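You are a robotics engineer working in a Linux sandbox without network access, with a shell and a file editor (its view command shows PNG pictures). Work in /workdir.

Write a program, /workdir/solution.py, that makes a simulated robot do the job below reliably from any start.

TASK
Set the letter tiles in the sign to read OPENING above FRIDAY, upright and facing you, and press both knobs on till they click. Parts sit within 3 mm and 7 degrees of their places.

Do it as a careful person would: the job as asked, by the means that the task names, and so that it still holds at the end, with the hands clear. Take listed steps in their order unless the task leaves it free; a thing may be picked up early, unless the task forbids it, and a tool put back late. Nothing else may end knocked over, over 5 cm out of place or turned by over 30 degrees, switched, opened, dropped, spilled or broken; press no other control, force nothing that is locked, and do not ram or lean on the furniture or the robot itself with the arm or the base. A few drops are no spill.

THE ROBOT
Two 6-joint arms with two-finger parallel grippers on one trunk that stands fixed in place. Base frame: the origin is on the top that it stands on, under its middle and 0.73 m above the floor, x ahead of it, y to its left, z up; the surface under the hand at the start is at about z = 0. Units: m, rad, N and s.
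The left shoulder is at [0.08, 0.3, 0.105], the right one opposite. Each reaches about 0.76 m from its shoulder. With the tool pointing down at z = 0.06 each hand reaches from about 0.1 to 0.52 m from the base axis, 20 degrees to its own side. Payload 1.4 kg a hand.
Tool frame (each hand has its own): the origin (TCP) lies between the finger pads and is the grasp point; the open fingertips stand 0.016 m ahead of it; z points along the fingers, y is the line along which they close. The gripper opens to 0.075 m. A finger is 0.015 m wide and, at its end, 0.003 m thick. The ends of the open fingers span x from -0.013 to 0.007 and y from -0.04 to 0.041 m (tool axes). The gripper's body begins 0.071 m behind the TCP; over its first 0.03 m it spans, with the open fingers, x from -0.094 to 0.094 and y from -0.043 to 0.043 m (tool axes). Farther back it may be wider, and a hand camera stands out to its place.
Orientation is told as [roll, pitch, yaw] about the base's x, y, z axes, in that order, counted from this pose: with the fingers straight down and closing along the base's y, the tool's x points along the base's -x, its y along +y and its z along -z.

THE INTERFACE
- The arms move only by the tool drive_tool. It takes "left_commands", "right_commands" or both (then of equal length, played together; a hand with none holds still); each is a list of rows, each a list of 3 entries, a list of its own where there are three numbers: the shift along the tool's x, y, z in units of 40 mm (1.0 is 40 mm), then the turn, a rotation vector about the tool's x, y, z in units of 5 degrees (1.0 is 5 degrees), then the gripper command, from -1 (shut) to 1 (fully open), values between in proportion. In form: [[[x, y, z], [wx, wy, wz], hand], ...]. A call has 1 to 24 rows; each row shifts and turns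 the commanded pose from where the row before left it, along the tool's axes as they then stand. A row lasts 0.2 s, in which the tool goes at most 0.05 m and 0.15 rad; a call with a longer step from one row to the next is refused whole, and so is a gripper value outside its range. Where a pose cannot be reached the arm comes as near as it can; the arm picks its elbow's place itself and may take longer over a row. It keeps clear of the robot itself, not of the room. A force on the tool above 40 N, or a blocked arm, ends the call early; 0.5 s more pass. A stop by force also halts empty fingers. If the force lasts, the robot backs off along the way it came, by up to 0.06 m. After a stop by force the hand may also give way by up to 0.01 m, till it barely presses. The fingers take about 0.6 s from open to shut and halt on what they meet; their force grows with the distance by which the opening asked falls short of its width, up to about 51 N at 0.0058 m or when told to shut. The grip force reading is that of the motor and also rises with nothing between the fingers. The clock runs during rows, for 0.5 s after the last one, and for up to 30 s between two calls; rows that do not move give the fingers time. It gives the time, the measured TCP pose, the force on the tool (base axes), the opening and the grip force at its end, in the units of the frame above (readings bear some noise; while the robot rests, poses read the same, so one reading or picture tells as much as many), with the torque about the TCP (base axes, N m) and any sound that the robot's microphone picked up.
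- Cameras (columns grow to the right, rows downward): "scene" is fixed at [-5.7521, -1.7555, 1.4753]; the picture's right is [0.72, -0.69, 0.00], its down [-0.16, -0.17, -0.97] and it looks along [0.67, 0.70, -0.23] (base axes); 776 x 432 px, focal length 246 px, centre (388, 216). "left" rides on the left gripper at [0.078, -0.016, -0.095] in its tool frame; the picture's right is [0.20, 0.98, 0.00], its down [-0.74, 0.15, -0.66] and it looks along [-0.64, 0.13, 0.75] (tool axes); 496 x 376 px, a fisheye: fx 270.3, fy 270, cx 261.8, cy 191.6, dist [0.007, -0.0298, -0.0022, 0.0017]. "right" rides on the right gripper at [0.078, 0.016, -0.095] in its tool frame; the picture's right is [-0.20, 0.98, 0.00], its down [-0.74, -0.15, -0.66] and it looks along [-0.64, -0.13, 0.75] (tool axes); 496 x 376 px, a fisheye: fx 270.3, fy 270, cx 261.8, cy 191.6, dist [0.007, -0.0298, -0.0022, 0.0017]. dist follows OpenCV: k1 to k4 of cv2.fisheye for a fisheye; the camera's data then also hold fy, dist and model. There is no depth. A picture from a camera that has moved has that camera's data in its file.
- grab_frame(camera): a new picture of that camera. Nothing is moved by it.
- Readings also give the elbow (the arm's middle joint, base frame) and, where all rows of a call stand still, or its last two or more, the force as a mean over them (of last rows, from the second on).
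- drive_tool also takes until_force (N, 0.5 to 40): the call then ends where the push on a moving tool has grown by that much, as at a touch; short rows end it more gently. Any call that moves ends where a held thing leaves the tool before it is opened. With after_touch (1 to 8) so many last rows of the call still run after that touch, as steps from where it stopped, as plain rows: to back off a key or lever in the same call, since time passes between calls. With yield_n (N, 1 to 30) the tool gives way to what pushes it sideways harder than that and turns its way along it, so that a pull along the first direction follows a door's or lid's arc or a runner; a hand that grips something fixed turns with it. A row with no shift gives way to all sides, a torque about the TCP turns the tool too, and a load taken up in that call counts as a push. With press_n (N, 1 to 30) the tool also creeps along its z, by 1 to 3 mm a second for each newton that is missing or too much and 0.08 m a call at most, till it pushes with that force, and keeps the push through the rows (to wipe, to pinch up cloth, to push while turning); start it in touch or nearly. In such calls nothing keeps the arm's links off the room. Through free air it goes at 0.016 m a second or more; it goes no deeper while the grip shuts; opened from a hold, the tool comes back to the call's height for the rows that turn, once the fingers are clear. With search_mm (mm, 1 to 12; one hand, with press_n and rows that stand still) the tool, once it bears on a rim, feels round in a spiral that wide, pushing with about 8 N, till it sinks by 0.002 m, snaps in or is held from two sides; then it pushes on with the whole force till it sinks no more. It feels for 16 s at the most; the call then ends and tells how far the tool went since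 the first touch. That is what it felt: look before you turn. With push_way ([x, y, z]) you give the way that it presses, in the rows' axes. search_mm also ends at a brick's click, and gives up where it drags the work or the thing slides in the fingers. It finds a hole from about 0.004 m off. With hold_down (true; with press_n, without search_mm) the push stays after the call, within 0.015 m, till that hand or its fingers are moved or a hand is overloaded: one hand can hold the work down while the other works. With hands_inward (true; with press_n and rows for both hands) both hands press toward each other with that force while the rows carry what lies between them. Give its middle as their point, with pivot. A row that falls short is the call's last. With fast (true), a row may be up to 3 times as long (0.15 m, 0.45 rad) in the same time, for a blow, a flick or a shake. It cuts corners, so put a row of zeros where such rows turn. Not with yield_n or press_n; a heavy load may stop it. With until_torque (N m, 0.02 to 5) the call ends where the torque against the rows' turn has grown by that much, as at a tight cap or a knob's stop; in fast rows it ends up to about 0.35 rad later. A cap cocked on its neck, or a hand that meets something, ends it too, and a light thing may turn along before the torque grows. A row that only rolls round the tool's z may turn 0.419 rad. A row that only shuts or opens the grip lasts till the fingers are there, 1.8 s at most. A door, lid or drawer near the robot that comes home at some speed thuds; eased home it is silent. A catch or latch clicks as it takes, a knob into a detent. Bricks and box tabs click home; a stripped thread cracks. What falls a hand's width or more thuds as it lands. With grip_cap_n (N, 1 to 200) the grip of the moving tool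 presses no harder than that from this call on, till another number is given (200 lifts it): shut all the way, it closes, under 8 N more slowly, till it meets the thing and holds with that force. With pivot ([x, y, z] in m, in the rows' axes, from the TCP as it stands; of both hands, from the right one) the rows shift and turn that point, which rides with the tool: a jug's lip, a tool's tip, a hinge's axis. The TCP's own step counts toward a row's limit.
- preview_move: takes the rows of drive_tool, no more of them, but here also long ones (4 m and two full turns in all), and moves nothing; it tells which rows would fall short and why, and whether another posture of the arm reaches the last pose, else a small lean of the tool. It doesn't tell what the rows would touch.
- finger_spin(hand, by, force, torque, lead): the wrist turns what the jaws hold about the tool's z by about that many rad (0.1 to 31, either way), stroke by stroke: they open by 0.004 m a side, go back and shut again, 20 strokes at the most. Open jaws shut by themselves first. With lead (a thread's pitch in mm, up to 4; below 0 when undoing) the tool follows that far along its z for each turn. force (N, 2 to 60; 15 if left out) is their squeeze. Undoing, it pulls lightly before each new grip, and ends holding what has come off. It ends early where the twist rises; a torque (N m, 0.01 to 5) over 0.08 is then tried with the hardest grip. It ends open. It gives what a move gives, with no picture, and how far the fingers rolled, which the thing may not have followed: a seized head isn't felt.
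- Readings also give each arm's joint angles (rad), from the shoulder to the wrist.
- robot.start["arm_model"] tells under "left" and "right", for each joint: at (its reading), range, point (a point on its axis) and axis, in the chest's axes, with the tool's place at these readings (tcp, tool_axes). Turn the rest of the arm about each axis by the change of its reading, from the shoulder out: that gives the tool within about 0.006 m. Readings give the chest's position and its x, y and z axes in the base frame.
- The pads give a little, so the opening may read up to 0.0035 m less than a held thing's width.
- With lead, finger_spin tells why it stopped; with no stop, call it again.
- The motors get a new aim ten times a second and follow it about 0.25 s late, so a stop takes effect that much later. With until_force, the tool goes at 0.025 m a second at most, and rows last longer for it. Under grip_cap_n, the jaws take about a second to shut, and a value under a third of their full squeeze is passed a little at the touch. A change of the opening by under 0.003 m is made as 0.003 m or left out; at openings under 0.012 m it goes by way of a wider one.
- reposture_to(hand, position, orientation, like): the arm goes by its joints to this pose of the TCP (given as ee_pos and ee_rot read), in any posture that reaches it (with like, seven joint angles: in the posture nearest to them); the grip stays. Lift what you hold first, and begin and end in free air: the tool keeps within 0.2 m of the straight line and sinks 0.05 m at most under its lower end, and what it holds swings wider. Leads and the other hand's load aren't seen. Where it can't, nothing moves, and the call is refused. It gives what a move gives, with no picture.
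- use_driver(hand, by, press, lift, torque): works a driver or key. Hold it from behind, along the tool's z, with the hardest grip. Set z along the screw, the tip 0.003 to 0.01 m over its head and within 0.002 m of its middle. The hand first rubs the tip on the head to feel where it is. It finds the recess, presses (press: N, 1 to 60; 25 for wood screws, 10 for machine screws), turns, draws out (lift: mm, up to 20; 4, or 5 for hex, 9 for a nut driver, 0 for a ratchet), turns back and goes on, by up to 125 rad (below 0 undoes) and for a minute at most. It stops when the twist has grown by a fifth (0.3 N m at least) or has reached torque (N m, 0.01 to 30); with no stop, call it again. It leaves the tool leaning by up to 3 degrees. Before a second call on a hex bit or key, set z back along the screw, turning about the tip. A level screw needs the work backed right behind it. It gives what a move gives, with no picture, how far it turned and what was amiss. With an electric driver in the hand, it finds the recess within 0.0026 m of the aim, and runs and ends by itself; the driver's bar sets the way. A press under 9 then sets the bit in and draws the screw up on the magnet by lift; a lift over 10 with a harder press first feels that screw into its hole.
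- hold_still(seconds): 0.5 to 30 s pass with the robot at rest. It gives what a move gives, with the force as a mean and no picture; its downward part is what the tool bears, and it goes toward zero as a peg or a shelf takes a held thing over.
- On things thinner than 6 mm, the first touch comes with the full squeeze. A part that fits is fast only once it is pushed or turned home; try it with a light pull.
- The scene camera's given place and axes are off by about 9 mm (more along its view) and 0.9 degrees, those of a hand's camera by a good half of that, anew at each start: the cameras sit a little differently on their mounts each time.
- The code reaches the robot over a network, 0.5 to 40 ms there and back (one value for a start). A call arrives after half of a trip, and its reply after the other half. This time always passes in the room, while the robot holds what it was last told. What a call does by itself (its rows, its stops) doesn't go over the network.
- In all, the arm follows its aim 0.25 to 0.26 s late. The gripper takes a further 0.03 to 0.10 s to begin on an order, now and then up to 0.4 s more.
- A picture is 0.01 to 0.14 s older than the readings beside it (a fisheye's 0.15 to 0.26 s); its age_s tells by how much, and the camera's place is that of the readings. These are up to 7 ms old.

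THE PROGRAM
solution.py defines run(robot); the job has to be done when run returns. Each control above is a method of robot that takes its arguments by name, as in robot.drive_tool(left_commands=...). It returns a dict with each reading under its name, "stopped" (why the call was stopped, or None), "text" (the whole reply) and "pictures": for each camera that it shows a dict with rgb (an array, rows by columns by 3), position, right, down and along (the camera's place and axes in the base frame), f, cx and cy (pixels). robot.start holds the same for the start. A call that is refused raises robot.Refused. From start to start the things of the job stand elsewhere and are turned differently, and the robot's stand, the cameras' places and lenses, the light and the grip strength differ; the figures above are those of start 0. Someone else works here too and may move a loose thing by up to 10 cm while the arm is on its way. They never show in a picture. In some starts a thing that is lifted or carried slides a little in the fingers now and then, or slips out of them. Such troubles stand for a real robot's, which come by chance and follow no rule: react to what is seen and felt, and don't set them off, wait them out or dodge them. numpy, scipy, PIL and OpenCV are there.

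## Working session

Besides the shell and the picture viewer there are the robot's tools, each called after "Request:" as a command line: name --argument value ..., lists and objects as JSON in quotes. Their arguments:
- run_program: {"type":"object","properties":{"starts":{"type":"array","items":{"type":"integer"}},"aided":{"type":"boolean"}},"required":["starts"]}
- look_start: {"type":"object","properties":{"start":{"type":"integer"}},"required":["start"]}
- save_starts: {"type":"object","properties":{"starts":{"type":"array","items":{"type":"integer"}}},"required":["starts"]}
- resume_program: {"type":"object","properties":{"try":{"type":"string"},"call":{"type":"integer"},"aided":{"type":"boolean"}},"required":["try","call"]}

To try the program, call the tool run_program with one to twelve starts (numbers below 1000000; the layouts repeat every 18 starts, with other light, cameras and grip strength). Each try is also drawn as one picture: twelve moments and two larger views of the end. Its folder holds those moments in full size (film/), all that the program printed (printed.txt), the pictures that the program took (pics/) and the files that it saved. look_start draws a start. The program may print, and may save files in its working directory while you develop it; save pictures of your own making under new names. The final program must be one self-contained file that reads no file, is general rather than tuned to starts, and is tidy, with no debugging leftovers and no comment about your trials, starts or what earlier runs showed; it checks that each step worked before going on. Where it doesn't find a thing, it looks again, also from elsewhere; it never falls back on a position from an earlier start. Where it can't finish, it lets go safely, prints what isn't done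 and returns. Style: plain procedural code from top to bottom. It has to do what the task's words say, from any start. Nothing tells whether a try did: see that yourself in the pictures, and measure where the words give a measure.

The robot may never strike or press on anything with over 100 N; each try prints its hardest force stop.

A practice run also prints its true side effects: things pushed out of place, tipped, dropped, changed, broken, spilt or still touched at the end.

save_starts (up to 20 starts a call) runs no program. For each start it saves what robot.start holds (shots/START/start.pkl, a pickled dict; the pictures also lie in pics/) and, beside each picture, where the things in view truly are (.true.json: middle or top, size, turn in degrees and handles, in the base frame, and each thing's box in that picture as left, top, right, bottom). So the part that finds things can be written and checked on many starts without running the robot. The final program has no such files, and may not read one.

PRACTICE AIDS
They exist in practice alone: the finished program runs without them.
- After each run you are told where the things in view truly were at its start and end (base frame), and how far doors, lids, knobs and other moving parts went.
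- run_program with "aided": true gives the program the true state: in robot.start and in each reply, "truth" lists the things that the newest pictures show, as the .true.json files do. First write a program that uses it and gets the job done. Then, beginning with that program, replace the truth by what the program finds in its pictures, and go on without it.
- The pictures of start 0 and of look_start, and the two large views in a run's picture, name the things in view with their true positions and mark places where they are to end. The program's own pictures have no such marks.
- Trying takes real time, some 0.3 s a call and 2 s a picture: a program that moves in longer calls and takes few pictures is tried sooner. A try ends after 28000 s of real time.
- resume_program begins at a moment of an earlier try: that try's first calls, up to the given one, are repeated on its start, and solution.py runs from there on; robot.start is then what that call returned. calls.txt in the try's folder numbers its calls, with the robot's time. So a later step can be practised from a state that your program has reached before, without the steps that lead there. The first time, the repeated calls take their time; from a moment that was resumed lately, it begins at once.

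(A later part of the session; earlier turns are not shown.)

```bash
cd /workdir; cat src/p7_move.py src/p7s_survey.py
```

```text
# ---------------------------------------------------------------- moving

SHUT = 0.0
RAISED = np.array([-10, 90, 82, 90]) * DEG  # joints 2 to 5 of an arm that travels


def take_reply(reply):
    W.reply = reply
    for hand in SIDE:
        W.q[hand] = np.delete(reply[hand + "_joint angles"], 2)
        W.opening[hand] = reply[hand + "_opening"]


def lag_of(hand):
    return W.command[hand] - W.q[hand]


def joints_now(hand):
    """The joint angles beyond their play."""
    return W.q[hand] - (USUAL_PLAY + arm_state(hand)[PLAY]) * np.clip(lag_of(hand) / FRICTION, -1, 1)


def tool_now(hand):
    return true_pose(hand, W.q[hand], lag_of(hand))


def held(hand):
    return next((part for part in W.parts if part.where == hand), None)


def play(commands, **options):
    """Send lists of joint commands, one for each moving hand. Gives why it stopped early, or None."""
    length = max(len(rows) for rows in commands.values())
    for first in range(0, length, 24):
        arguments = {}
        for hand, targets in commands.items():
            rows = []
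            for k in range(first, min(first + 24, length)):
                q = targets[min(k, len(targets) - 1)]
                step = log6(inv(forward(hand, W.command[hand])) @ forward(hand, q))
                rows.append([(step[3:] / 0.04).tolist(), (step[:3] / (5 * DEG)).tolist(), W.grip[hand] / 0.0375 - 1])
                W.command[hand] = q
            arguments[hand + "_commands"] = rows
        take_reply(W.robot.drive_tool(**arguments, **options))
        reason = W.reply["stopped"] or next((key for key in W.reply if "out of reach" in key), None)
        if reason:
            for hand in commands:
                W.command[hand] = W.q[hand].copy()
                W.adrift.add(hand)
            return reason
    return None


def steps_between(hand, a, b, move, turn):
    middle = forward(hand, (a + b) / 2)
    halves = [log6(inv(middle) @ forward(hand, q)) for q in (a, b)]
    return max(1, math.ceil(max(sum(norm(v[3:]) for v in halves) / move, sum(norm(v[:3]) for v in halves) / turn,
                                np.abs(b - a).max() / turn / 1.5)))


def commands_through(hand, goals, pace):
    """Commands that lead each joint by its friction, so that the arm itself passes through the goals."""
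    q = joints_now(hand)
    lead, command, commands = W.command[hand] - q, W.command[hand], []
    for goal in goals:
        moving = np.abs(goal - q) > 0.07 * DEG
        friction = np.where(goal > q, W.friction[hand][0], -W.friction[hand][1])
        lead = np.where(moving, friction + np.sign(goal - q) * (USUAL_PLAY + arm_state(hand)[PLAY]), lead)
        goal = np.where(moving, goal, q)
        count = steps_between(hand, q, goal, pace, pace * 3.3)
        shares = np.arange(1, count + 1) / count
        for share in shares if count < 4 else np.r_[0.4 / count, shares[:-1], 1 - 0.35 / count, 1]:
            target = np.clip(q + (goal - q) * share + lead, LOWEST + 0.002, HIGHEST - 0.002)
            parts = steps_between(hand, command, target, 0.046, 0.135)
            commands += [command + (target - command) * (k + 1) / parts for k in range(parts)]
            command = target
        q = goal
    return commands


def move(hand, goals, pace=0.014, rest=2):
    """Take the arm through joint goals at so many metres a row, and let it come to rest."""
    before = W.q[hand]
    commands = commands_through(hand, goals, pace)
    reason = play({hand: commands + commands[-1:] * rest})
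    part = held(hand)
    if part and W.opening[hand] < 3 * MM:
        lose(part)
        raise Trouble(f"{part.name} slipped out of the {hand} hand")
    if reason:
        raise Trouble(f"the {hand} arm was stopped: {reason}")
    return W.q[hand] - before


def learn_friction(hand, moved):
    """After a free move the command's lead over the reading is the joint's friction."""
    lag = lag_of(hand)
    for joint in np.flatnonzero((np.abs(moved) > 0.5 * DEG) & (moved * lag > 0)):
        usual = W.friction[hand][int(moved[joint] < 0)]
        usual[joint] += 0.25 * (np.clip(abs(lag[joint]), 0.4 * FRICTION[joint], 1.7 * FRICTION[joint]) - usual[joint])


def joints_or_trouble(hand, T):
    q = joints_for(hand, T)
    if spare(q) < -1.5 * DEG:
        raise Trouble(f"the {hand} arm does not reach")
    return q


def follow(hand, poses, pace=0.014, rest=2):
    return move(hand, [joints_or_trouble(hand, T) for T in poses], pace, rest)


def set_grip(hand, opening, rows=3, **options):
    W.grip[hand] = opening
    play({hand: [W.command[hand]] * rows}, **options)


def load_balls(hand):
    """The hand and what it carries, as balls."""
    part = held(hand)
    balls = hand_balls(hand, max(W.grip[hand], W.opening[hand]))
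    return np.concatenate([balls, part_balls(part, part.pose)]) if part else balls


def raised(q):
    return np.r_[q[0], RAISED, q[5]]


def route(hand, goal):
    """Joint goals that lead there clear of everything, with more room the farther they are from both ends."""
    room, balls, start = obstacles(hand), load_balls(hand), joints_now(hand)
    ends = [(forward(hand, q)[:3, 3], arm_gap(room, hand, q, balls)) for q in (start, goal)]

    def margin(goals, floor):
        worst = 1.0
        for a, b in zip([start] + goals, goals):
            count = steps_between(hand, a, b, 0.012, 0.1)
            for q in np.linspace(a, b, count + 1)[1:]:
                need = min([0.02] + [clear + 0.12 * norm(forward(hand, q)[:3, 3] - at) for at, clear in ends])
                worst = min(worst, arm_gap(room, hand, q, balls) - need + 0.002)
                if worst <= floor:
                    return worst
        return worst

    ways = [[goal], [raised((start + goal) / 2), goal], [raised(start), goal], [raised(goal), goal],
            [raised(start), raised(goal), goal]]
    random, best = np.random.default_rng(1), (-1.0, None)
    for attempt in range(160):
        if attempt < len(ways):
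            goals = ways[attempt]
        else:
            vias = [q + (raised(q) - q) * random.uniform(0.2, 1) + random.normal(size=6) * 9 * DEG for q in (start, goal)]
            goals = [vias[0], raised(vias[0]), raised(vias[1]), vias[1], goal] if attempt % 2 else vias + [goal]
            if min(spare(q) for q in goals[:-1]) < 2 * DEG:
                continue
        best = max(best, (margin(goals, best[0]), goals), key=lambda trial: trial[0])
        if best[0] >= 0:
            break
    if best[0] < -0.008:
        raise Trouble(f"no clear way for the {hand} arm")
    return best[1]


def resync(hand):
    """After an early stop, make sure that the arm's command is the one that is kept here."""
    if hand in W.adrift:
        T = forward(hand, W.q[hand])
        R = T[:3, :3] @ DOWN
        angles = [math.atan2(R[2, 1], R[2, 2]), -math.asin(R[2, 0]), math.atan2(R[1, 0], R[0, 0])]
        try:
            reply = W.robot.reposture_to(hand=hand, position=T[:3, 3].tolist(), orientation=angles,
                                         like=np.insert(W.q[hand], 2, 0).tolist())
        except W.robot.Refused:
            return
        W.command[hand] = W.q[hand].copy()
        W.adrift.discard(hand)
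        take_reply(reply)


def travel(hand, goal):
    """Go to these joint angles through free air."""
    resync(hand)
    move(hand, route(hand, goal), 0.028 if held(hand) else 0.04, 3)


def park(hand):
    """Take a hand out of the other's way."""
    home = np.r_[-15 * DEG, RAISED, 0]
    if W.q[hand][0] > 0 or np.abs(W.q[hand] - raised(W.q[hand])).max() > 25 * DEG:
        travel(hand, home)


# ---------------------------------------------------------------- looking

def snap(hand):
    image = W.robot.grab_frame(camera=hand)["pictures"][hand]["rgb"]
    return Record(hand=hand, image=np.ascontiguousarray(image[::-1, ::-1, :3]), q=W.q[hand], lag=lag_of(hand),
                  opening=W.opening[hand], gripper=hand_shape(W.opening[hand]))


def look(hand):
    """Take a picture, and learn from the sign and the holders in it where the hand is."""
    pic = snap(hand)
    develop(pic)
    age_rest(pic)
    if held(hand):
        sight_held(pic, held(hand))
    names = sorted(W.found & {"sign", "left", "right"}, key=lambda name: norm(fixture_pose(name)[:3, 3] - tool_now(hand)[:3, 3]))
    pic.fits = {name: sight_fixture(pic, name) for name in names if norm(fixture_pose(name)[:3, 3] - tool_now(hand)[:3, 3]) < 0.45}
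    pic.camera = camera_pose(pic)
    return pic


def sees(pic, name):
    return bool(pic.fits.get(name)) and pic.fits[name].agrees


def about(point, cov):
    """The covariance of a pose that turns about this point and not about its origin."""
    lever = np.eye(6)
    lever[3:, :3] = np.cross(point, np.eye(3)).T
    return lever @ cov @ lever.T


def sight_held(pic, part):
    """Measure how a part sits in the fingers; it may have slid since the last look."""
    M, others = inv(W.mount[pic.hand]) @ part.pose, scenery(pic, [part])
    grip = carry(inv(part.pose), (0, 0, 0.011))
    across = np.abs(part.pose[1, :3])
    turn, move = (0.4 + 0.6 * across, 0.3 + 0.6 * (1 - across)) if part.shape is TILE else (np.full(3, 2.0), 0.5)
    seen = fit(pic, part.shape, M, about(grip, spread(turn, move)), others, 3)
    if seen.good < 0.6 or seen.strain > 9:
        wide = fit(pic, part.shape, M, about(grip, spread(turn + 8 * across, move + 5 * (1 - across))), others, 16)
        seen = wide if wide.good > seen.good - 0.03 else seen
    if seen.good > 0.3:
        part.pose = W.mount[pic.hand] @ seen.M
    pic.held = seen


def sight_seated(pic, part, loose=0.0):
    """Measure how a tile stands in its slot."""
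    seat = inv(pic.camera) @ seat_pose(part.seat)
    cov = spread(np.array([0.5 + loose, 5, 1.5]), np.array([1, 1.2, 0.6 + loose]))
    leans = [-8 * DEG, 8 * DEG] if part.seat.fixture != "sign" else []
    facing = frame(rz(math.pi * (part.pose[0, 0] < 0)))
    trials = [fit(pic, TILE, seat @ facing, cov, scenery(pic, [part]), 5, np.array([0, lean, 0, 0, 0, 0])) for lean in [0] + leans]
    seen = max(trials, key=lambda trial: trial.good)
    if seen.good > 0.4:
        part.pose = inv(seat) @ seen.M
    return seen


def view_quality(hand, tool, points, normal, things):
    """How well the camera would show each of some points from this tool pose: 0 where hidden, 1 where well."""
    camera = tool @ W.mount[hand]
    at = carry(inv(camera), points)
    depth = cast(unit(at), [(things[0], inv(W.mount[hand]))] + [(solids, inv(camera) @ T) for solids, T in things[1:]])[0]
    facing = (unit(camera[:3, 3] - points) @ normal).clip(0, None)
    return in_view(project(at), 12) * (depth > norm(at) - 0.008) * np.minimum(1, facing * 0.33 / norm(at))


def world_things(opening, without=()):
    things = [hand_shape(opening)] + [(FIXTURES[name], fixture_pose(name)) for name in sorted(W.found)]
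    return things + [(part.shape, pose_of(part)) for part in W.parts
                     if part.where in ("seated", "loose") and not any(part is other for other in without)]


def best_view(points, normal, known, hands=SIDE, without=()):
    """The hand and joint angles that add most to what is known of these points, and what would be known then."""
    best, things = (0.0, None, None, known), world_things(0.075, without)
    target = np.average(points, 0, 1.01 - known)
    for hand in hands:
        room, balls = obstacles(hand), hand_balls(hand, 0.075)
        radial = math.atan2(*(target - foot(hand))[1::-1])
        for heading in radial + np.arange(-90, 91, 22.5) * DEG:
            for slant, off, distance in [(s * DEG, o * DEG, d) for s in (15, 35, 55) for o in (20, 38) for d in (0.2, 0.26, 0.34)]:
                eye = target - distance * (rz(heading) @ (math.sin(slant), 0, -math.cos(slant)))
                T = tool_pose(eye, heading, slant - off) @ shift(*-W.mount[hand][:3, 3])
                q = joints_for(hand, T)
                if spare(q) > 4 * DEG and arm_gap(room, hand, q, balls) > 0.025:
                    quality = np.maximum(known, view_quality(hand, T, points, normal, things))
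                    best = max(best, (np.sum(quality - known), hand, q, quality), key=lambda trial: trial[0])
    return best[1:]


def look_from(hand, q):
    park(OTHER[hand])
    W.grip[hand] = 0.075
    travel(hand, q)
    return look(hand)


# ---------------------------------------------------------------- the survey

def arc(first, last):
    return [(13.5 * math.cos(a * DEG), 36 + 15 * math.sin(a * DEG)) for a in range(first, last + 1, 15)]


# The letters as strokes, in millimetres from the middle of a tile's bottom.
STROKES = {
    "A": [[(-13, 21), (0, 51), (13, 21)], [(-8, 30), (8, 30)]],
    "D": [[(-11, 21.5), (-11, 50.5), (1, 50.5), (9, 46), (12, 36), (9, 26), (1, 21.5), (-11, 21.5)]],
    "E": [[(10, 50.5), (-10, 50.5), (-10, 21.5), (11, 21.5)], [(-10, 36), (9, 36)]],
    "F": [[(10, 50.5), (-9, 50.5), (-9, 21)], [(-9, 35), (9, 35)]],
    "G": [arc(45, 315) + [(12, 26), (12, 34), (4, 34)]],
    "I": [[(0, 21), (0, 51)]],
    "N": [[(-11, 21), (-11, 51), (11, 21), (11, 51)]],
    "O": [arc(0, 360)],
    "P": [[(-10, 21), (-10, 50.5), (4, 50.5), (10, 47), (11, 42), (10, 37), (4, 33.5), (-10, 33.5)]],
    "R": [[(-11, 21), (-11, 50.5), (4, 50.5), (10, 47), (10, 39), (4, 35), (-11, 35)], [(3, 35), (12, 21)]],
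    "S": [[(10, 45), (6, 50), (-4, 51), (-9, 47), (-9, 41), (-3, 37.5), (5, 35), (11, 31), (10, 24), (3, 21), (-6, 22), (-11, 27)]],
    "Y": [[(-12, 51), (0, 35), (12, 51)], [(0, 35), (0, 21)]],
}
LETTERS = sorted(STROKES)
FACE_POINTS = np.array([(-4.5, y, z) for y in (-16, 16) for z in (20, 52)]) * MM


def glyph(letter):
    canvas = np.zeros((42 * 8, 38 * 8), np.uint8)
    lines = [np.int32([((x + 19) * 8, (57 - z) * 8) for x, z in stroke]) for stroke in STROKES[letter]]
    cv2.polylines(canvas, lines, False, 255, 50)
    return cv2.GaussianBlur(cv2.resize(canvas, (38, 42), interpolation=cv2.INTER_AREA).astype(np.float32), (0, 0), 1)


GLYPHS = [glyph(letter) for letter in LETTERS]


def read_face(pic, M):
    """How much the face of a tile at pose M in the camera looks like each letter."""
    y, z = np.meshgrid(np.arange(21.5, -22, -1), np.arange(60.5, 11, -1))
    face = sample(pic.colour[..., 2].copy(), project(carry(M, np.stack([np.full(y.shape, -4.5), y, z], -1) * MM)))
    ink = cv2.dilate(cv2.GaussianBlur(face, (0, 0), 1), np.ones((1, 15))) - face
    return np.array([cv2.matchTemplate(ink, shape, cv2.TM_CCOEFF_NORMED).max() for shape in GLYPHS])


def read_tiles(hand):
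    """Look at the tiles of a holder from the front, till each has been seen well."""
    tiles = [part for part in W.parts if part.where == "seated" and part.seat.fixture == hand]
    normal = -fixture_pose(hand)[:3, 0]
    known = np.zeros(len(tiles))
    for _ in range(4):
        points = np.concatenate([carry(seat_pose(tile.seat), FACE_POINTS) for tile in tiles])
        viewer, q, _ = best_view(points, normal, np.repeat(np.where(known > 0.6, 1, known), 4))
        if viewer is None or known.min() > 0.6:
            break
        pic = look_from(viewer, q)
        quality = view_quality(viewer, tool_now(viewer), points, normal, world_things(0.075)).reshape(-1, 4).min(1)
        for k, tile in enumerate(tiles):
            if quality[k] > 0.15:
                sight_seated(pic, tile)
                scores = read_face(pic, inv(pic.camera) @ pose_of(tile))
                tile.votes = tile.votes + scores * quality[k] ** 2
                tile.views += quality[k] ** 2
                known[k] = max(known[k], quality[k] * (scores.max() > 0.65))


def give_letters():
    """Decide which tile shows which letter; one that the words don't need stays where it is."""
    tiles = [part for part in W.parts if part.shape is TILE]
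    needed = "".join(WORDS)
    scores = np.array([tile.votes / (tile.views + 1e-6) for tile in tiles])
    merit = (2 * scores - scores.max(1, keepdims=True))[:, [LETTERS.index(letter) for letter in needed]]
    for i, j in zip(*linear_sum_assignment(-merit)):
        if scores[i, LETTERS.index(needed[j])] > 0.4:
            tiles[i].letter, tiles[i].name = needed[j], "tile " + needed[j]


def sweep(radius, height, pitch, swings, opening):
    """Swing both arms over the table side by side, and take a picture with each at every stop."""
    pics = []
    for swing in np.array(swings) * DEG:
        commands = {}
        for hand in SIDE:
            W.grip[hand] = opening
            q = inverse(hand, tool_pose(foot(hand) + rz(swing) @ (radius, 0, height), swing, pitch * DEG))
            commands[hand] = commands_through(hand, [q], 0.04)
            commands[hand] += commands[hand][-1:] * 3
        play(commands)
        pics += [snap(hand) for hand in SIDE]
    return pics


def rise_from_start():
    """The hands begin just above the tiles: go straight up before anything else."""
    commands = {}
    for hand in SIDE:
        T = forward(hand, W.q[hand])
        across = unit(np.cross(UP, T[:3, 3] - foot(hand)))
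        poses = column(hand, T, T[:3, 3], across, [0.015, 0.03, 0.045, 0.06], 2 * DEG)
        goals = [joints_for(hand, pose) for pose in poses] or [W.q[hand]]
        commands[hand] = commands_through(hand, goals + [raised(goals[-1])], 0.02)
    play(commands)
    for hand in SIDE:
        resync(hand)


def survey():
    """Find the sign, the holders and what stands behind them, and learn each arm's errors on the way."""
    pics = []
    for near, far in (((0.17, 0.185, 9), (0.26, 0.215, 16)), ((0.2, 0.24, 20), (0.3, 0.2, 16))):
        pics += sweep(*near, (70, 42, 14, -14, -42, -70), 0.015) + sweep(*far, (-66, -33, 0, 33, 66), 0.075)
        W.palette = {hand: make_palette([pic.image for pic in pics if pic.hand == hand]) for hand in SIDE}
        for pic in pics:
            develop(pic)
        for hand in SIDE:
            calibrate_mount(hand, pics)
        W.found = set()
        reset_filter()
        find_fixture("sign", pics, vote_volume(pics))
        if "sign" in W.found:
            for pic in showing(pics, "sign"):
                age_rest(pic)
                sight_fixture(pic, "sign")
            for hand in SIDE:
                find_fixture(hand, pics, vote_volume([pic for pic in pics if pic.hand == hand]))
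        if W.found >= {"sign", "left", "right"}:
            break
    else:
        raise Trouble("the sign or a holder was not found")
    for pic in pics:
        age_rest(pic)
        for name in ("sign", "left", "right"):
            sight_fixture(pic, name, with_tiles(name))
        pic.camera = camera_pose(pic)
    volume = vote_volume(pics)
    for name in ("drawing", "carton"):
        find_fixture(name, pics, volume)
    return pics
```

```bash
cd /workdir; cat src/p8_plan.py src/p9_tiles.py src/pz_run.py dev/harness.py dev/off.py dev/build.py dev/t12.py dev/both.sh; ls runs
```

```text
# ---------------------------------------------------------------- planning the tiles' ways

PICK_OPENING = 28 * MM
GRIPS = [(way, lean) for way in (1, -1) for lean in (0, 10, 20, 30, 40)]


def make_seats():
    W.seats = [Record(fixture=name, place=np.array(slot) * MM, wall=wall * MM, name=f"{name} {r + 1}.{i + 1}")
               for name, rows, wall in [("sign", SIGN_ROWS, SIGN_WALL)] + [(h, HOLDER_ROWS[h], HOLDER_WALL) for h in SIDE]
               for r, row in enumerate(rows) for i, slot in enumerate(row)]
    for seat, letter in zip(W.seats, "".join(WORDS) + " " * 14):
        seat.letter = letter


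def occupant(seat):
    return next((part for part in W.parts if part.where == "seated" and part.seat is seat), None)


def face_grip(way, lean):
    """The tool in a tile's frame, gripping its faces near the top and heading to its left (1) or right (-1)."""
    depth, lean = 25 * MM, lean * DEG
    aside = depth * (math.tan(lean) - math.tan(43 * DEG - lean)) / 2
    return tool_pose((0, way * aside, TILE_TALL - depth), way * math.pi / 2, lean) @ shift(0, 0, -0.016)


def seat_column(hand, S, grip, heights, slack=2 * DEG):
    return column(hand, S @ grip, S[:3, 3], S[:3, 1], heights, slack)


def tilt_between(A, B):
    return norm(rotvec(A[:3, :3].T @ B[:3, :3]))


def access_cost(hand, seat, grip):
    """How awkward it is to hold a tile in this slot by this grip, with all other slots filled; inf if it can't be."""
    key = (hand, seat.name, grip)
    if key not in W.costs:
        W.costs[key] = math.inf
        S, G = seat_pose(seat), face_grip(*grip)
        poses = seat_column(hand, S, G, [0, seat.wall + 0.008, 0.045, 0.078], 3 * DEG)
        tilts = [tilt_between(S @ G, T) / DEG for T in poses]
        if len(poses) == 4 and tilts[0] < (1 if seat.fixture == "sign" else 7) and tilts[1] < (3 if seat.fixture == "sign" else 11):
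            tiles = [part for part in W.parts if part.shape is TILE and part.where == "seated"]
            others = [part_block(Record(shape=TILE), seat_pose(other)) for other in W.seats if other is not seat]
            room, balls = obstacles(hand, tiles, others), hand_balls(hand, PICK_OPENING)
            clear = min(arm_gap(room, hand, joints_for(hand, T), balls) for T in poses)
            if clear > 3 * MM:
                slack = spare(joints_for(hand, poses[1])) / DEG
                W.costs[key] = (0.03 * tilts[1] + 0.004 * tilts[3] + 0.02 * max(0, 10 - slack) + 0.05 * max(0, 7 - clear / MM)
                                + 0.00015 * (grip[1] - 12) ** 2)
    return W.costs[key]


def best_hop(source, target):
    """The cheapest way to carry a tile from one slot to another: cost, hand and grip."""
    return min(((1 + access_cost(hand, source, grip) + access_cost(hand, target, grip), hand, grip)
                for hand in SIDE for grip in GRIPS), key=lambda hop: hop[0])


def best_way(source, target, free):
    """The cheapest chain of slots from source to target over free ones: cost and the slots after the source."""
    ways, waiting = [(0.0, [source])], [seat for seat in free if seat is not target] + [target]
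    while True:
        trials = [(cost + hop_cost(way[-1], seat), way + [seat]) for cost, way in ways for seat in waiting]
        cost, way = min(trials, key=lambda trial: trial[0])
        if cost == math.inf or way[-1] is target:
            return cost, way[1:]
        ways.append((cost, way))
        waiting = [seat for seat in waiting if seat is not way[-1]]


def hop_cost(source, target):
    key = (source.name, target.name)
    if key not in W.costs:
        W.costs[key] = best_hop(source, target)[0]
    return W.costs[key]


def is_done(tile):
    return tile.where == "seated" and tile.seat.letter == tile.letter


def pairing(tiles, free):
    """The cheapest way for each tile to a free slot of its letter."""
    targets = [seat for seat in free if seat.fixture == "sign"]
    ways = [[best_way(tile.seat, seat, free) if seat.letter == tile.letter else (math.inf, []) for seat in targets]
            for tile in tiles]
    costs = np.array([[min(cost, 20) for cost, _ in row] for row in ways]).reshape(len(tiles), len(targets))
    return [(costs[i, j], tiles[i], ways[i][j][1]) for i, j in zip(*linear_sum_assignment(costs))]


def next_hop():
    """The tile to carry next and its next slot: the one whose move leaves the cheapest rest."""
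    tiles = [part for part in W.parts if part.shape is TILE and part.letter and part.where == "seated" and not is_done(part)]
    free = [seat for seat in W.seats if not occupant(seat)]
    best = (math.inf, None, None)
    for cost, tile, way in pairing(tiles, free):
        if cost < 20:
            rest = pairing([other for other in tiles if other is not tile], [s for s in free if s is not way[-1]] + [tile.seat])
            urge = 30 * (tile.seat.fixture == "sign") + 0.05 * cost + 0.02 * (way[-1].place[0] > 0)
            best = min(best, (cost + sum(trial[0] for trial in rest) - urge, tile, way[0]), key=lambda trial: trial[0])
    return best[1:]


# ---------------------------------------------------------------- carrying tiles

def lose(part):
    part.pose = tool_now(part.where) @ part.pose
    part.where = "lost"


def rise_heights(first, last):
    return np.linspace(first, last, 2 + int(abs(last - first) / 0.018))


def pick_tile(hand, tile, grip):
    """Take a tile out of its slot by its faces."""
    seat, G = tile.seat, face_grip(*grip)
    park(OTHER[hand])
    W.grip[hand] = PICK_OPENING
    travel(hand, joints_or_trouble(hand, seat_column(hand, seat_pose(seat), G, rise_heights(0, 0.048))[-1]))
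    for heights in ([0.036], rise_heights(0.02, 0), [0], [0]):
        pic = look(hand)
        seen = sight_seated(pic, tile)
        if not sees(pic, seat.fixture) or seen.good < 0.3:
            raise Trouble(f"{tile.name} is not seen in its slot")
        S = seat_pose(seat) @ shift(carry(tile.pose, (0, 0, 0.05))[0] * 0.6, tile.pose[1, 3], 0)
        poses = seat_column(hand, S, G, heights)
        off = (inv(poses[-1]) @ tool_now(hand))[:3, 3]
        note("pick", hand, tile.name, off / MM, seen.good, pic.fits[seat.fixture].good)
        if heights[-1] == 0 and (np.abs(off) < np.array([2.5, 1.5, 2]) * MM).all():
            break
        if heights[-1] == 0 or abs(off[1]) > 4 * MM:
            learn_friction(hand, follow(hand, poses))
    set_grip(hand, SHUT)
    if not 5 * MM < W.opening[hand] < 12 * MM:
        set_grip(hand, PICK_OPENING)
        raise Trouble(f"{tile.name} is not gripped")
    look(hand)
    tile.pose, tile.where = clamped(inv(tool_now(hand)) @ seat_pose(seat) @ shift(0, tile.pose[1, 3], 0)), hand
    S = seat_pose(seat) @ shift(0, 0, 0)
    follow(hand, seat_column(hand, S, inv(S) @ tool_now(hand), rise_heights(0.012, 0.08)), rest=1)


def clamped(pose):
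    """A tile's pose in the tool, laid flat between the fingers."""
    normal = pose[:3, 0]
    R = rot(np.cross(normal, (0, math.copysign(1, normal[1]), 0))) @ pose[:3, :3]
    return frame(R, pose[:3, 3] * (1, 0, 1))


def seat_tile(hand, tile, seat):
    """Set the tile in the hand down in a slot, and let go."""
    def poses_at(heights):
        poses = seat_column(hand, seat_pose(seat), inv(tile.pose), heights)
        if len(poses) < len(heights):
            raise Trouble(f"the {hand} arm does not reach slot {seat.name}")
        return poses

    def offset():
        pic = look(hand)
        if not sees(pic, seat.fixture):
            raise Trouble(f"slot {seat.name} is not seen")
        off = log6(inv(seat_pose(seat)) @ tool_now(hand) @ tile.pose)
        note("seat", hand, tile.name, seat.name, off[3:] / MM, off[:3] / DEG, pic.held.good, pic.fits[seat.fixture].good, W.reply[hand + "_wrist_force"])
        return off

    travel(hand, joints_or_trouble(hand, poses_at(rise_heights(0, 0.08))[-1]))
    for _ in range(3):
        off = offset()
        if abs(off[4]) < 2.5 * MM:
            break
        follow(hand, poses_at([0.076]))
    learn_friction(hand, follow(hand, poses_at(rise_heights(seat.wall + 0.006, 0.066))[::-1]))
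    for attempt in range(6):
        for _ in range(5):
            off = offset()
            if np.abs(off[3:5]).max() < 0.8 * MM and abs(off[2]) < 1.2 * DEG and off[5] < seat.wall + 7 * MM:
                break
            learn_friction(hand, follow(hand, poses_at([seat.wall + 0.004])))
        follow(hand, poses_at([seat.wall - 0.007]), 0.006)
        if offset()[5] < seat.wall - 3.5 * MM:
            break
        follow(hand, poses_at([seat.wall + 0.005]))
    else:
        raise Trouble(f"{tile.name} does not go into slot {seat.name}")
    for depth in (1.5, 5, 9):
        follow(hand, poses_at([-depth * MM]), 0.006)
        if offset()[5] < 2 * MM:
            break
    grip = inv(tile.pose)
    tile.where, tile.seat, tile.pose = "seated", seat, np.eye(4)
    set_grip(hand, 24 * MM)
    follow(hand, seat_column(hand, seat_pose(seat), grip, rise_heights(0.012, 0.048)))
    seen = sight_seated(look(hand), tile, 2)
    note("left", tile.name, log6(tile.pose)[3:] / MM, log6(tile.pose)[:3] / DEG, seen.good)


def set_tiles():
    while True:
        tile, seat = next_hop()
        if tile is None:
            return
        cost, hand, grip = best_hop(tile.seat, seat)
        print(f"{tile.name}: {tile.seat.name} to {seat.name} with the {hand} hand", grip, round(cost, 2))
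        pick_tile(hand, tile, grip)
        seat_tile(hand, tile, seat)


def note(*a):
    pass


# ---------------------------------------------------------------- the job

def begin(robot):
    vars(W).clear()
    W.robot, W.q, W.opening, W.mount, W.costs, W.merit = robot, {}, {}, {}, {}, {}
    W.parts, W.found, W.adrift = [], set(), set(SIDE)
    take_reply(robot.start)
    W.command = {hand: W.q[hand].copy() for hand in SIDE}
    W.grip = {hand: 0.075 for hand in SIDE}
    W.friction = {hand: np.array([FRICTION, FRICTION]) for hand in SIDE}
    reset_filter()
    make_seats()


def run(robot):
    begin(robot)
    rise_from_start()
    survey()
    W.parts = [Record(name="spare tile", shape=TILE, where="seated", seat=seat, pose=np.eye(4), letter=None, votes=0, views=0)
               for seat in W.seats if seat.fixture != "sign"]
    for hand in SIDE:
        read_tiles(hand)
    give_letters()
    note("letters", "".join(tile.letter or "-" for tile in W.parts), np.array([(tile.votes / tile.views).max() for tile in W.parts]))
    set_tiles()
"""Runs dev/main.py with logging."""
import sys,pickle,time,traceback,copy,importlib
sys.path.insert(0,'/workdir/dev')
import numpy as np, cv2
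import main
np.set_printoptions(suppress=True,precision=1,linewidth=200,floatmode='fixed')
def fmt(a):
    if isinstance(a,(float,np.floating)): return f'{a:.2f}'
    if isinstance(a,(list,np.ndarray)): return '['+' '.join(f'{v:.1f}' if abs(np.asarray(a)).max()>1.0 else f'{v:.2f}' for v in np.ravel(a))+']'
    return str(a)
class Wrap:
    def __init__(s,robot):
        s.r=robot; s.start=robot.start; s.Refused=robot.Refused; s.n=0; s.f=open('calls.pkl','wb'); s.truth=None
        pickle.dump(('start',{},{k:v for k,v in robot.start.items() if k!='pictures'}),s.f)
    def __getattr__(s,name):
        def call(**k):
            s.n+=1
            try: r=getattr(s.r,name)(**k)
            except s.Refused as e:
                pickle.dump((name,k,('refused',str(e))),s.f); main.note('REFUSED',name,str(e)[:300]); raise
            q={a:b for a,b in r.items() if a!='pictures'}
            if name=='grab_frame':
                q['png']=cv2.imencode('.png',np.asarray(r['pictures'][k['camera']]['rgb']))[1]; s.truth=r.get('truth')
            elif r.get('stopped') or any('out of reach' in a or 'sound' in a or 'heard' in a for a in r): main.note('REPLY',r.get('stopped'),[(a,r[a]) for a in r if 'out of reach' in a or 'sound' in a or 'heard' in a].__repr__())
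            pickle.dump((name,k,q),s.f); s.f.flush()
            return r
        return call
def install(robot,job=None):
    log=open('log.txt','w'); looks=open('looks.pkl','wb')
    def note(*a):
        log.write(f'{robot.n:4d} '+' '.join(map(fmt,a))+'\n'); log.flush()
    main.note=note; main.print=note
    look0=main.look
    def look(hand):
        pic=look0(hand); W=main.W
        pickle.dump(dict(n=robot.n,hand=hand,q=pic.q,lag=pic.lag,opening=pic.opening,state=W.state,cov=W.cov.astype(np.float32),mount=W.mount,found=set(W.found),camera=pic.camera,truth=robot.truth,body={h:W.palette[h].body for h in W.palette},
            fits={k:(v.M,v.good,v.strain,v.count,v.agrees,v.info) for k,v in pic.fits.items() if v},
            parts=[(p.name,p.shape is main.TILE,p.where,getattr(p,'seat',None) and p.seat.name,p.pose.copy()) for p in W.parts]),looks); looks.flush()
        return pic
    main.look=look
    t=time.time()
    try: (job or main.run)(robot)
    except Exception:
        tb=traceback.format_exc(); note(tb); print(tb[-700:])
    print('calls',robot.n,'real',round(time.time()-t),'cpu',round(time.process_time()))
def run(robot,job=None): install(Wrap(robot),job)
import sys,json,time,pickle; sys.path.insert(0,'/workdir/dev')
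import build; build.build()
import main
from main import *
from mont import mont
np.set_printoptions(suppress=True,precision=3,linewidth=220)
RUNS={**{s:f'007_start{s}' for s in (0,1,2,3,5,6,7,8,9)},**{s%18:f'008_start{s}' for s in (4,10,11,12,13,14,15,16,35)}}
RUNS=dict(sorted(RUNS.items()))
def load(run):
    P=[];T={}
    for l in open(f'/workdir/runs/{run}/log.jsonl'):
        d=json.loads(l)
        if d['kind']=='move': last=d
        if d['kind']!='pic': continue
        h=d['h']; q=inverse(h,read_pose(d['r'],h)); c=d['cam']
        C=frame(np.array([-np.array(c['right']),-np.array(c['down']),c['along']]).T,c['position'])
        P.append(Record(hand=h,n=d['n'],tag=d['tag'],q=q,lag=inverse(h,np.array(last['cmd'][h]))-q,opening=d['r'][h+'_opening'],gripper=hand_shape(d['r'][h+'_opening']),
            image=cv2.imread(f'/workdir/runs/{run}/im{d["n"]:03d}.png')[::-1,::-1,::-1].copy(),mount=inv(read_pose(d['r'],h))@C))
        for t in d['truth'] or []: T[(t['name'],tuple(np.round(t['centre'],2)))]=t
    return P,list(T.values())
def draw(pic,things,scale=2,others=(),gamma=0.8):
    im=cv2.resize((255*(pic.image[...,::-1]/255.)**gamma).astype(np.uint8),None,fx=scale,fy=scale,interpolation=cv2.INTER_CUBIC)
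    for k,(s,M) in enumerate(things):
        E=outline(s,M,[t for j,t in enumerate(things) if j!=k]+list(others))
        for p,e in zip(project(carry(M,E.points)),E.before!=E.after):
            cv2.circle(im,tuple(np.round(((p+0.5)*scale-0.5)*4).astype(int)),3,(0,255,0) if e else (255,0,255),-1,cv2.LINE_AA,2)
    return im
PAL=np.array([(110,130,110),(40,40,40),(60,50,110),(0,220,255),(80,150,230),(255,255,255),(0,60,140),(0,0,255)],float)
def classes(pic): return (pic.chance@PAL).astype(np.uint8)
def restore(s):
    P,T=load(RUNS[s]); W.state,W.cov,W.mount,W.found=pickle.load(open(f'/tmp/sv{s}.pkl','rb')); W.parts=[]; W.posture={h:np.zeros(6) for h in SIDE}
    W.palette={h:make_palette([p.image for p in P if p.hand==h]) for h in SIDE}
    for p in P: develop(p)
    return P,T
import glob,sys,types
def build():
    src=''.join(open(f).read() for f in sorted(glob.glob('/workdir/src/p*.py'))).rstrip('\n')+'\n'
    open('/workdir/dev/main.py','w').write(src)
if __name__=='__main__': build()
from off import *
for s in eval(sys.argv[1]):
    W.state,W.cov,W.mount,W.found=pickle.load(open(f'/tmp/sv{s}.pkl','rb')); W.state[:72]=0; make_seats(); W.costs={}
    W.q={h:np.r_[-15*DEG,RAISED,0] for h in SIDE}
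    W.parts=[Record(shape=TILE,where='seated',seat=k,pose=np.eye(4),letter=l if l!='S' else None) for k,l in zip(W.seats[13:],'DNAIRGOYPSIEFN')]
    t=time.time(); o=[]
    while len(o)<40:
        tile,seat=next_hop()
        if tile is None: break
        c,h,g=best_hop(tile.seat,seat); o.append(f'{tile.letter}>{seat.name[0]}{seat.name[-3::2]}{h[0].upper()}{g[0]*max(1,g[1])}'); tile.seat=seat
    print(s,len(o),sum(is_done(p) for p in W.parts),f'{time.time()-t:.0f}s',' '.join(o),flush=True)
export OMP_NUM_THREADS=1 OPENBLAS_NUM_THREADS=1
(python3 $1 "range(0,9)" > /tmp/a.txt 2>&1 & sleep 1; python3 $1 "range(9,18)" > /tmp/b.txt 2>&1; wait); cat /tmp/a.txt /tmp/b.txt
002_start1
004_start4
005_start4
006_start22
007_start0
007_start1
007_start2
007_start3
007_start5
007_start6
007_start7
007_start8
007_start9
008_start10
008_start11
008_start12
008_start13
008_start14
008_start15
008_start16
008_start35
008_start4
009_start25
009_start40
```

```bash
cd /workdir; python3 dev/build.py; cat solution.py
```

```text
import sys; sys.path.insert(0,'/workdir/dev')
import harness
def run(robot): harness.run(robot)
```

Request:
run_program --starts '[14]'

```text
start 14: the program ran to its end; ended at 336 s after 277 calls; force stops 0; side effects: none; picture: runs/010_start14/film.png
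truly, at the start (base frame, m): letter d tile middle [0.466, 0.42, 0.073], turned -87.0 degrees; letter n tile middle [0.468, 0.366, 0.073], turned -87.0 degrees; letter a tile middle [0.471, 0.312, 0.073], turned -87.0 degrees; letter i tile middle [0.473, 0.258, 0.073], turned -87.0 degrees; letter r tile middle [0.396, 0.417, 0.045], turned -87.0 degrees; letter g tile middle [0.398, 0.363, 0.045], turned -87.0 degrees; letter o tile middle [0.401, 0.309, 0.045], turned -87.0 degrees; letter y tile middle [0.525, -0.218, 0.073], turned -110.0 degrees; letter p tile middle [0.506, -0.268, 0.073], turned -110.0 degrees; letter i tile middle [0.469, -0.37, 0.073], turned -110.0 degrees; letter e tile middle [0.44, -0.244, 0.045], turned -110.0 degrees; letter f tile middle [0.422, -0.295, 0.045], turned -110.0 degrees; letter n tile middle [0.403, -0.345, 0.045], turned -110.0 degrees; sign knob middle [0.367, 0.218, 0.012], turned -82.0 degrees; letter s tile middle [0.487, -0.319, 0.073], turned -110.0 degrees; tile holder middle [0.434, 0.337, 0.026], turned -87.0 degrees
truly, at the end (base frame, m): letter d tile middle [0.465, 0.42, 0.073], turned -87.0 degrees; letter a tile middle [0.47, 0.312, 0.073], turned -87.0 degrees; letter i tile middle [0.472, 0.258, 0.073], turned -87.0 degrees; letter r tile middle [0.395, 0.416, 0.045], turned -87.0 degrees; letter g tile middle [0.34, -0.15, 0.089], turned -91.0 degrees; letter o tile middle [0.4, 0.309, 0.045], turned -87.0 degrees; letter y tile middle [0.525, -0.218, 0.073], turned -110.0 degrees; letter i tile middle [0.34, -0.05, 0.089], turned -90.0 degrees; letter f tile middle [0.422, -0.295, 0.045], turned -110.0 degrees; letter n tile middle [0.34, -0.099, 0.089], turned -90.0 degrees; sign knob middle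 [0.367, 0.218, 0.012], turned -82.0 degrees; sign knob middle [0.208, 0.045, 0.012], turned 35.0 degrees; tile holder middle [0.433, 0.337, 0.026], turned -87.0 degrees; sign drawing middle [0.636, 0.261, 0.133], turned -90.0 degrees; letter s tile middle [0.487, -0.319, 0.073], turned -110.0 degrees; tile holder middle [0.464, -0.282, 0.026], turned -110.0 degrees
Traceback (most recent call last):
  File "/workdir/dev/harness.py", line 42, in install
    try: (job or main.run)(robot)
         ~~~~~~~~~~~~~~~~~^^^^^^^
  File "/workdir/dev/main.py", line 1487, in run
    set_tiles()
    ~~~~~~~~~^^
  File "/workdir/dev/main.py", line 1455, in set_tiles
    pick_tile(hand, tile, grip)
    ~~~~~~~~~^^^^^^^^^^^^^^^^^^
  File "/workdir/dev/main.py", line 1375, in pick_tile
    raise Trouble(f"{tile.name} is not seen in its slot")
main.Trouble: tile O is not seen in its slot

calls 277 real 967 cpu 41
```

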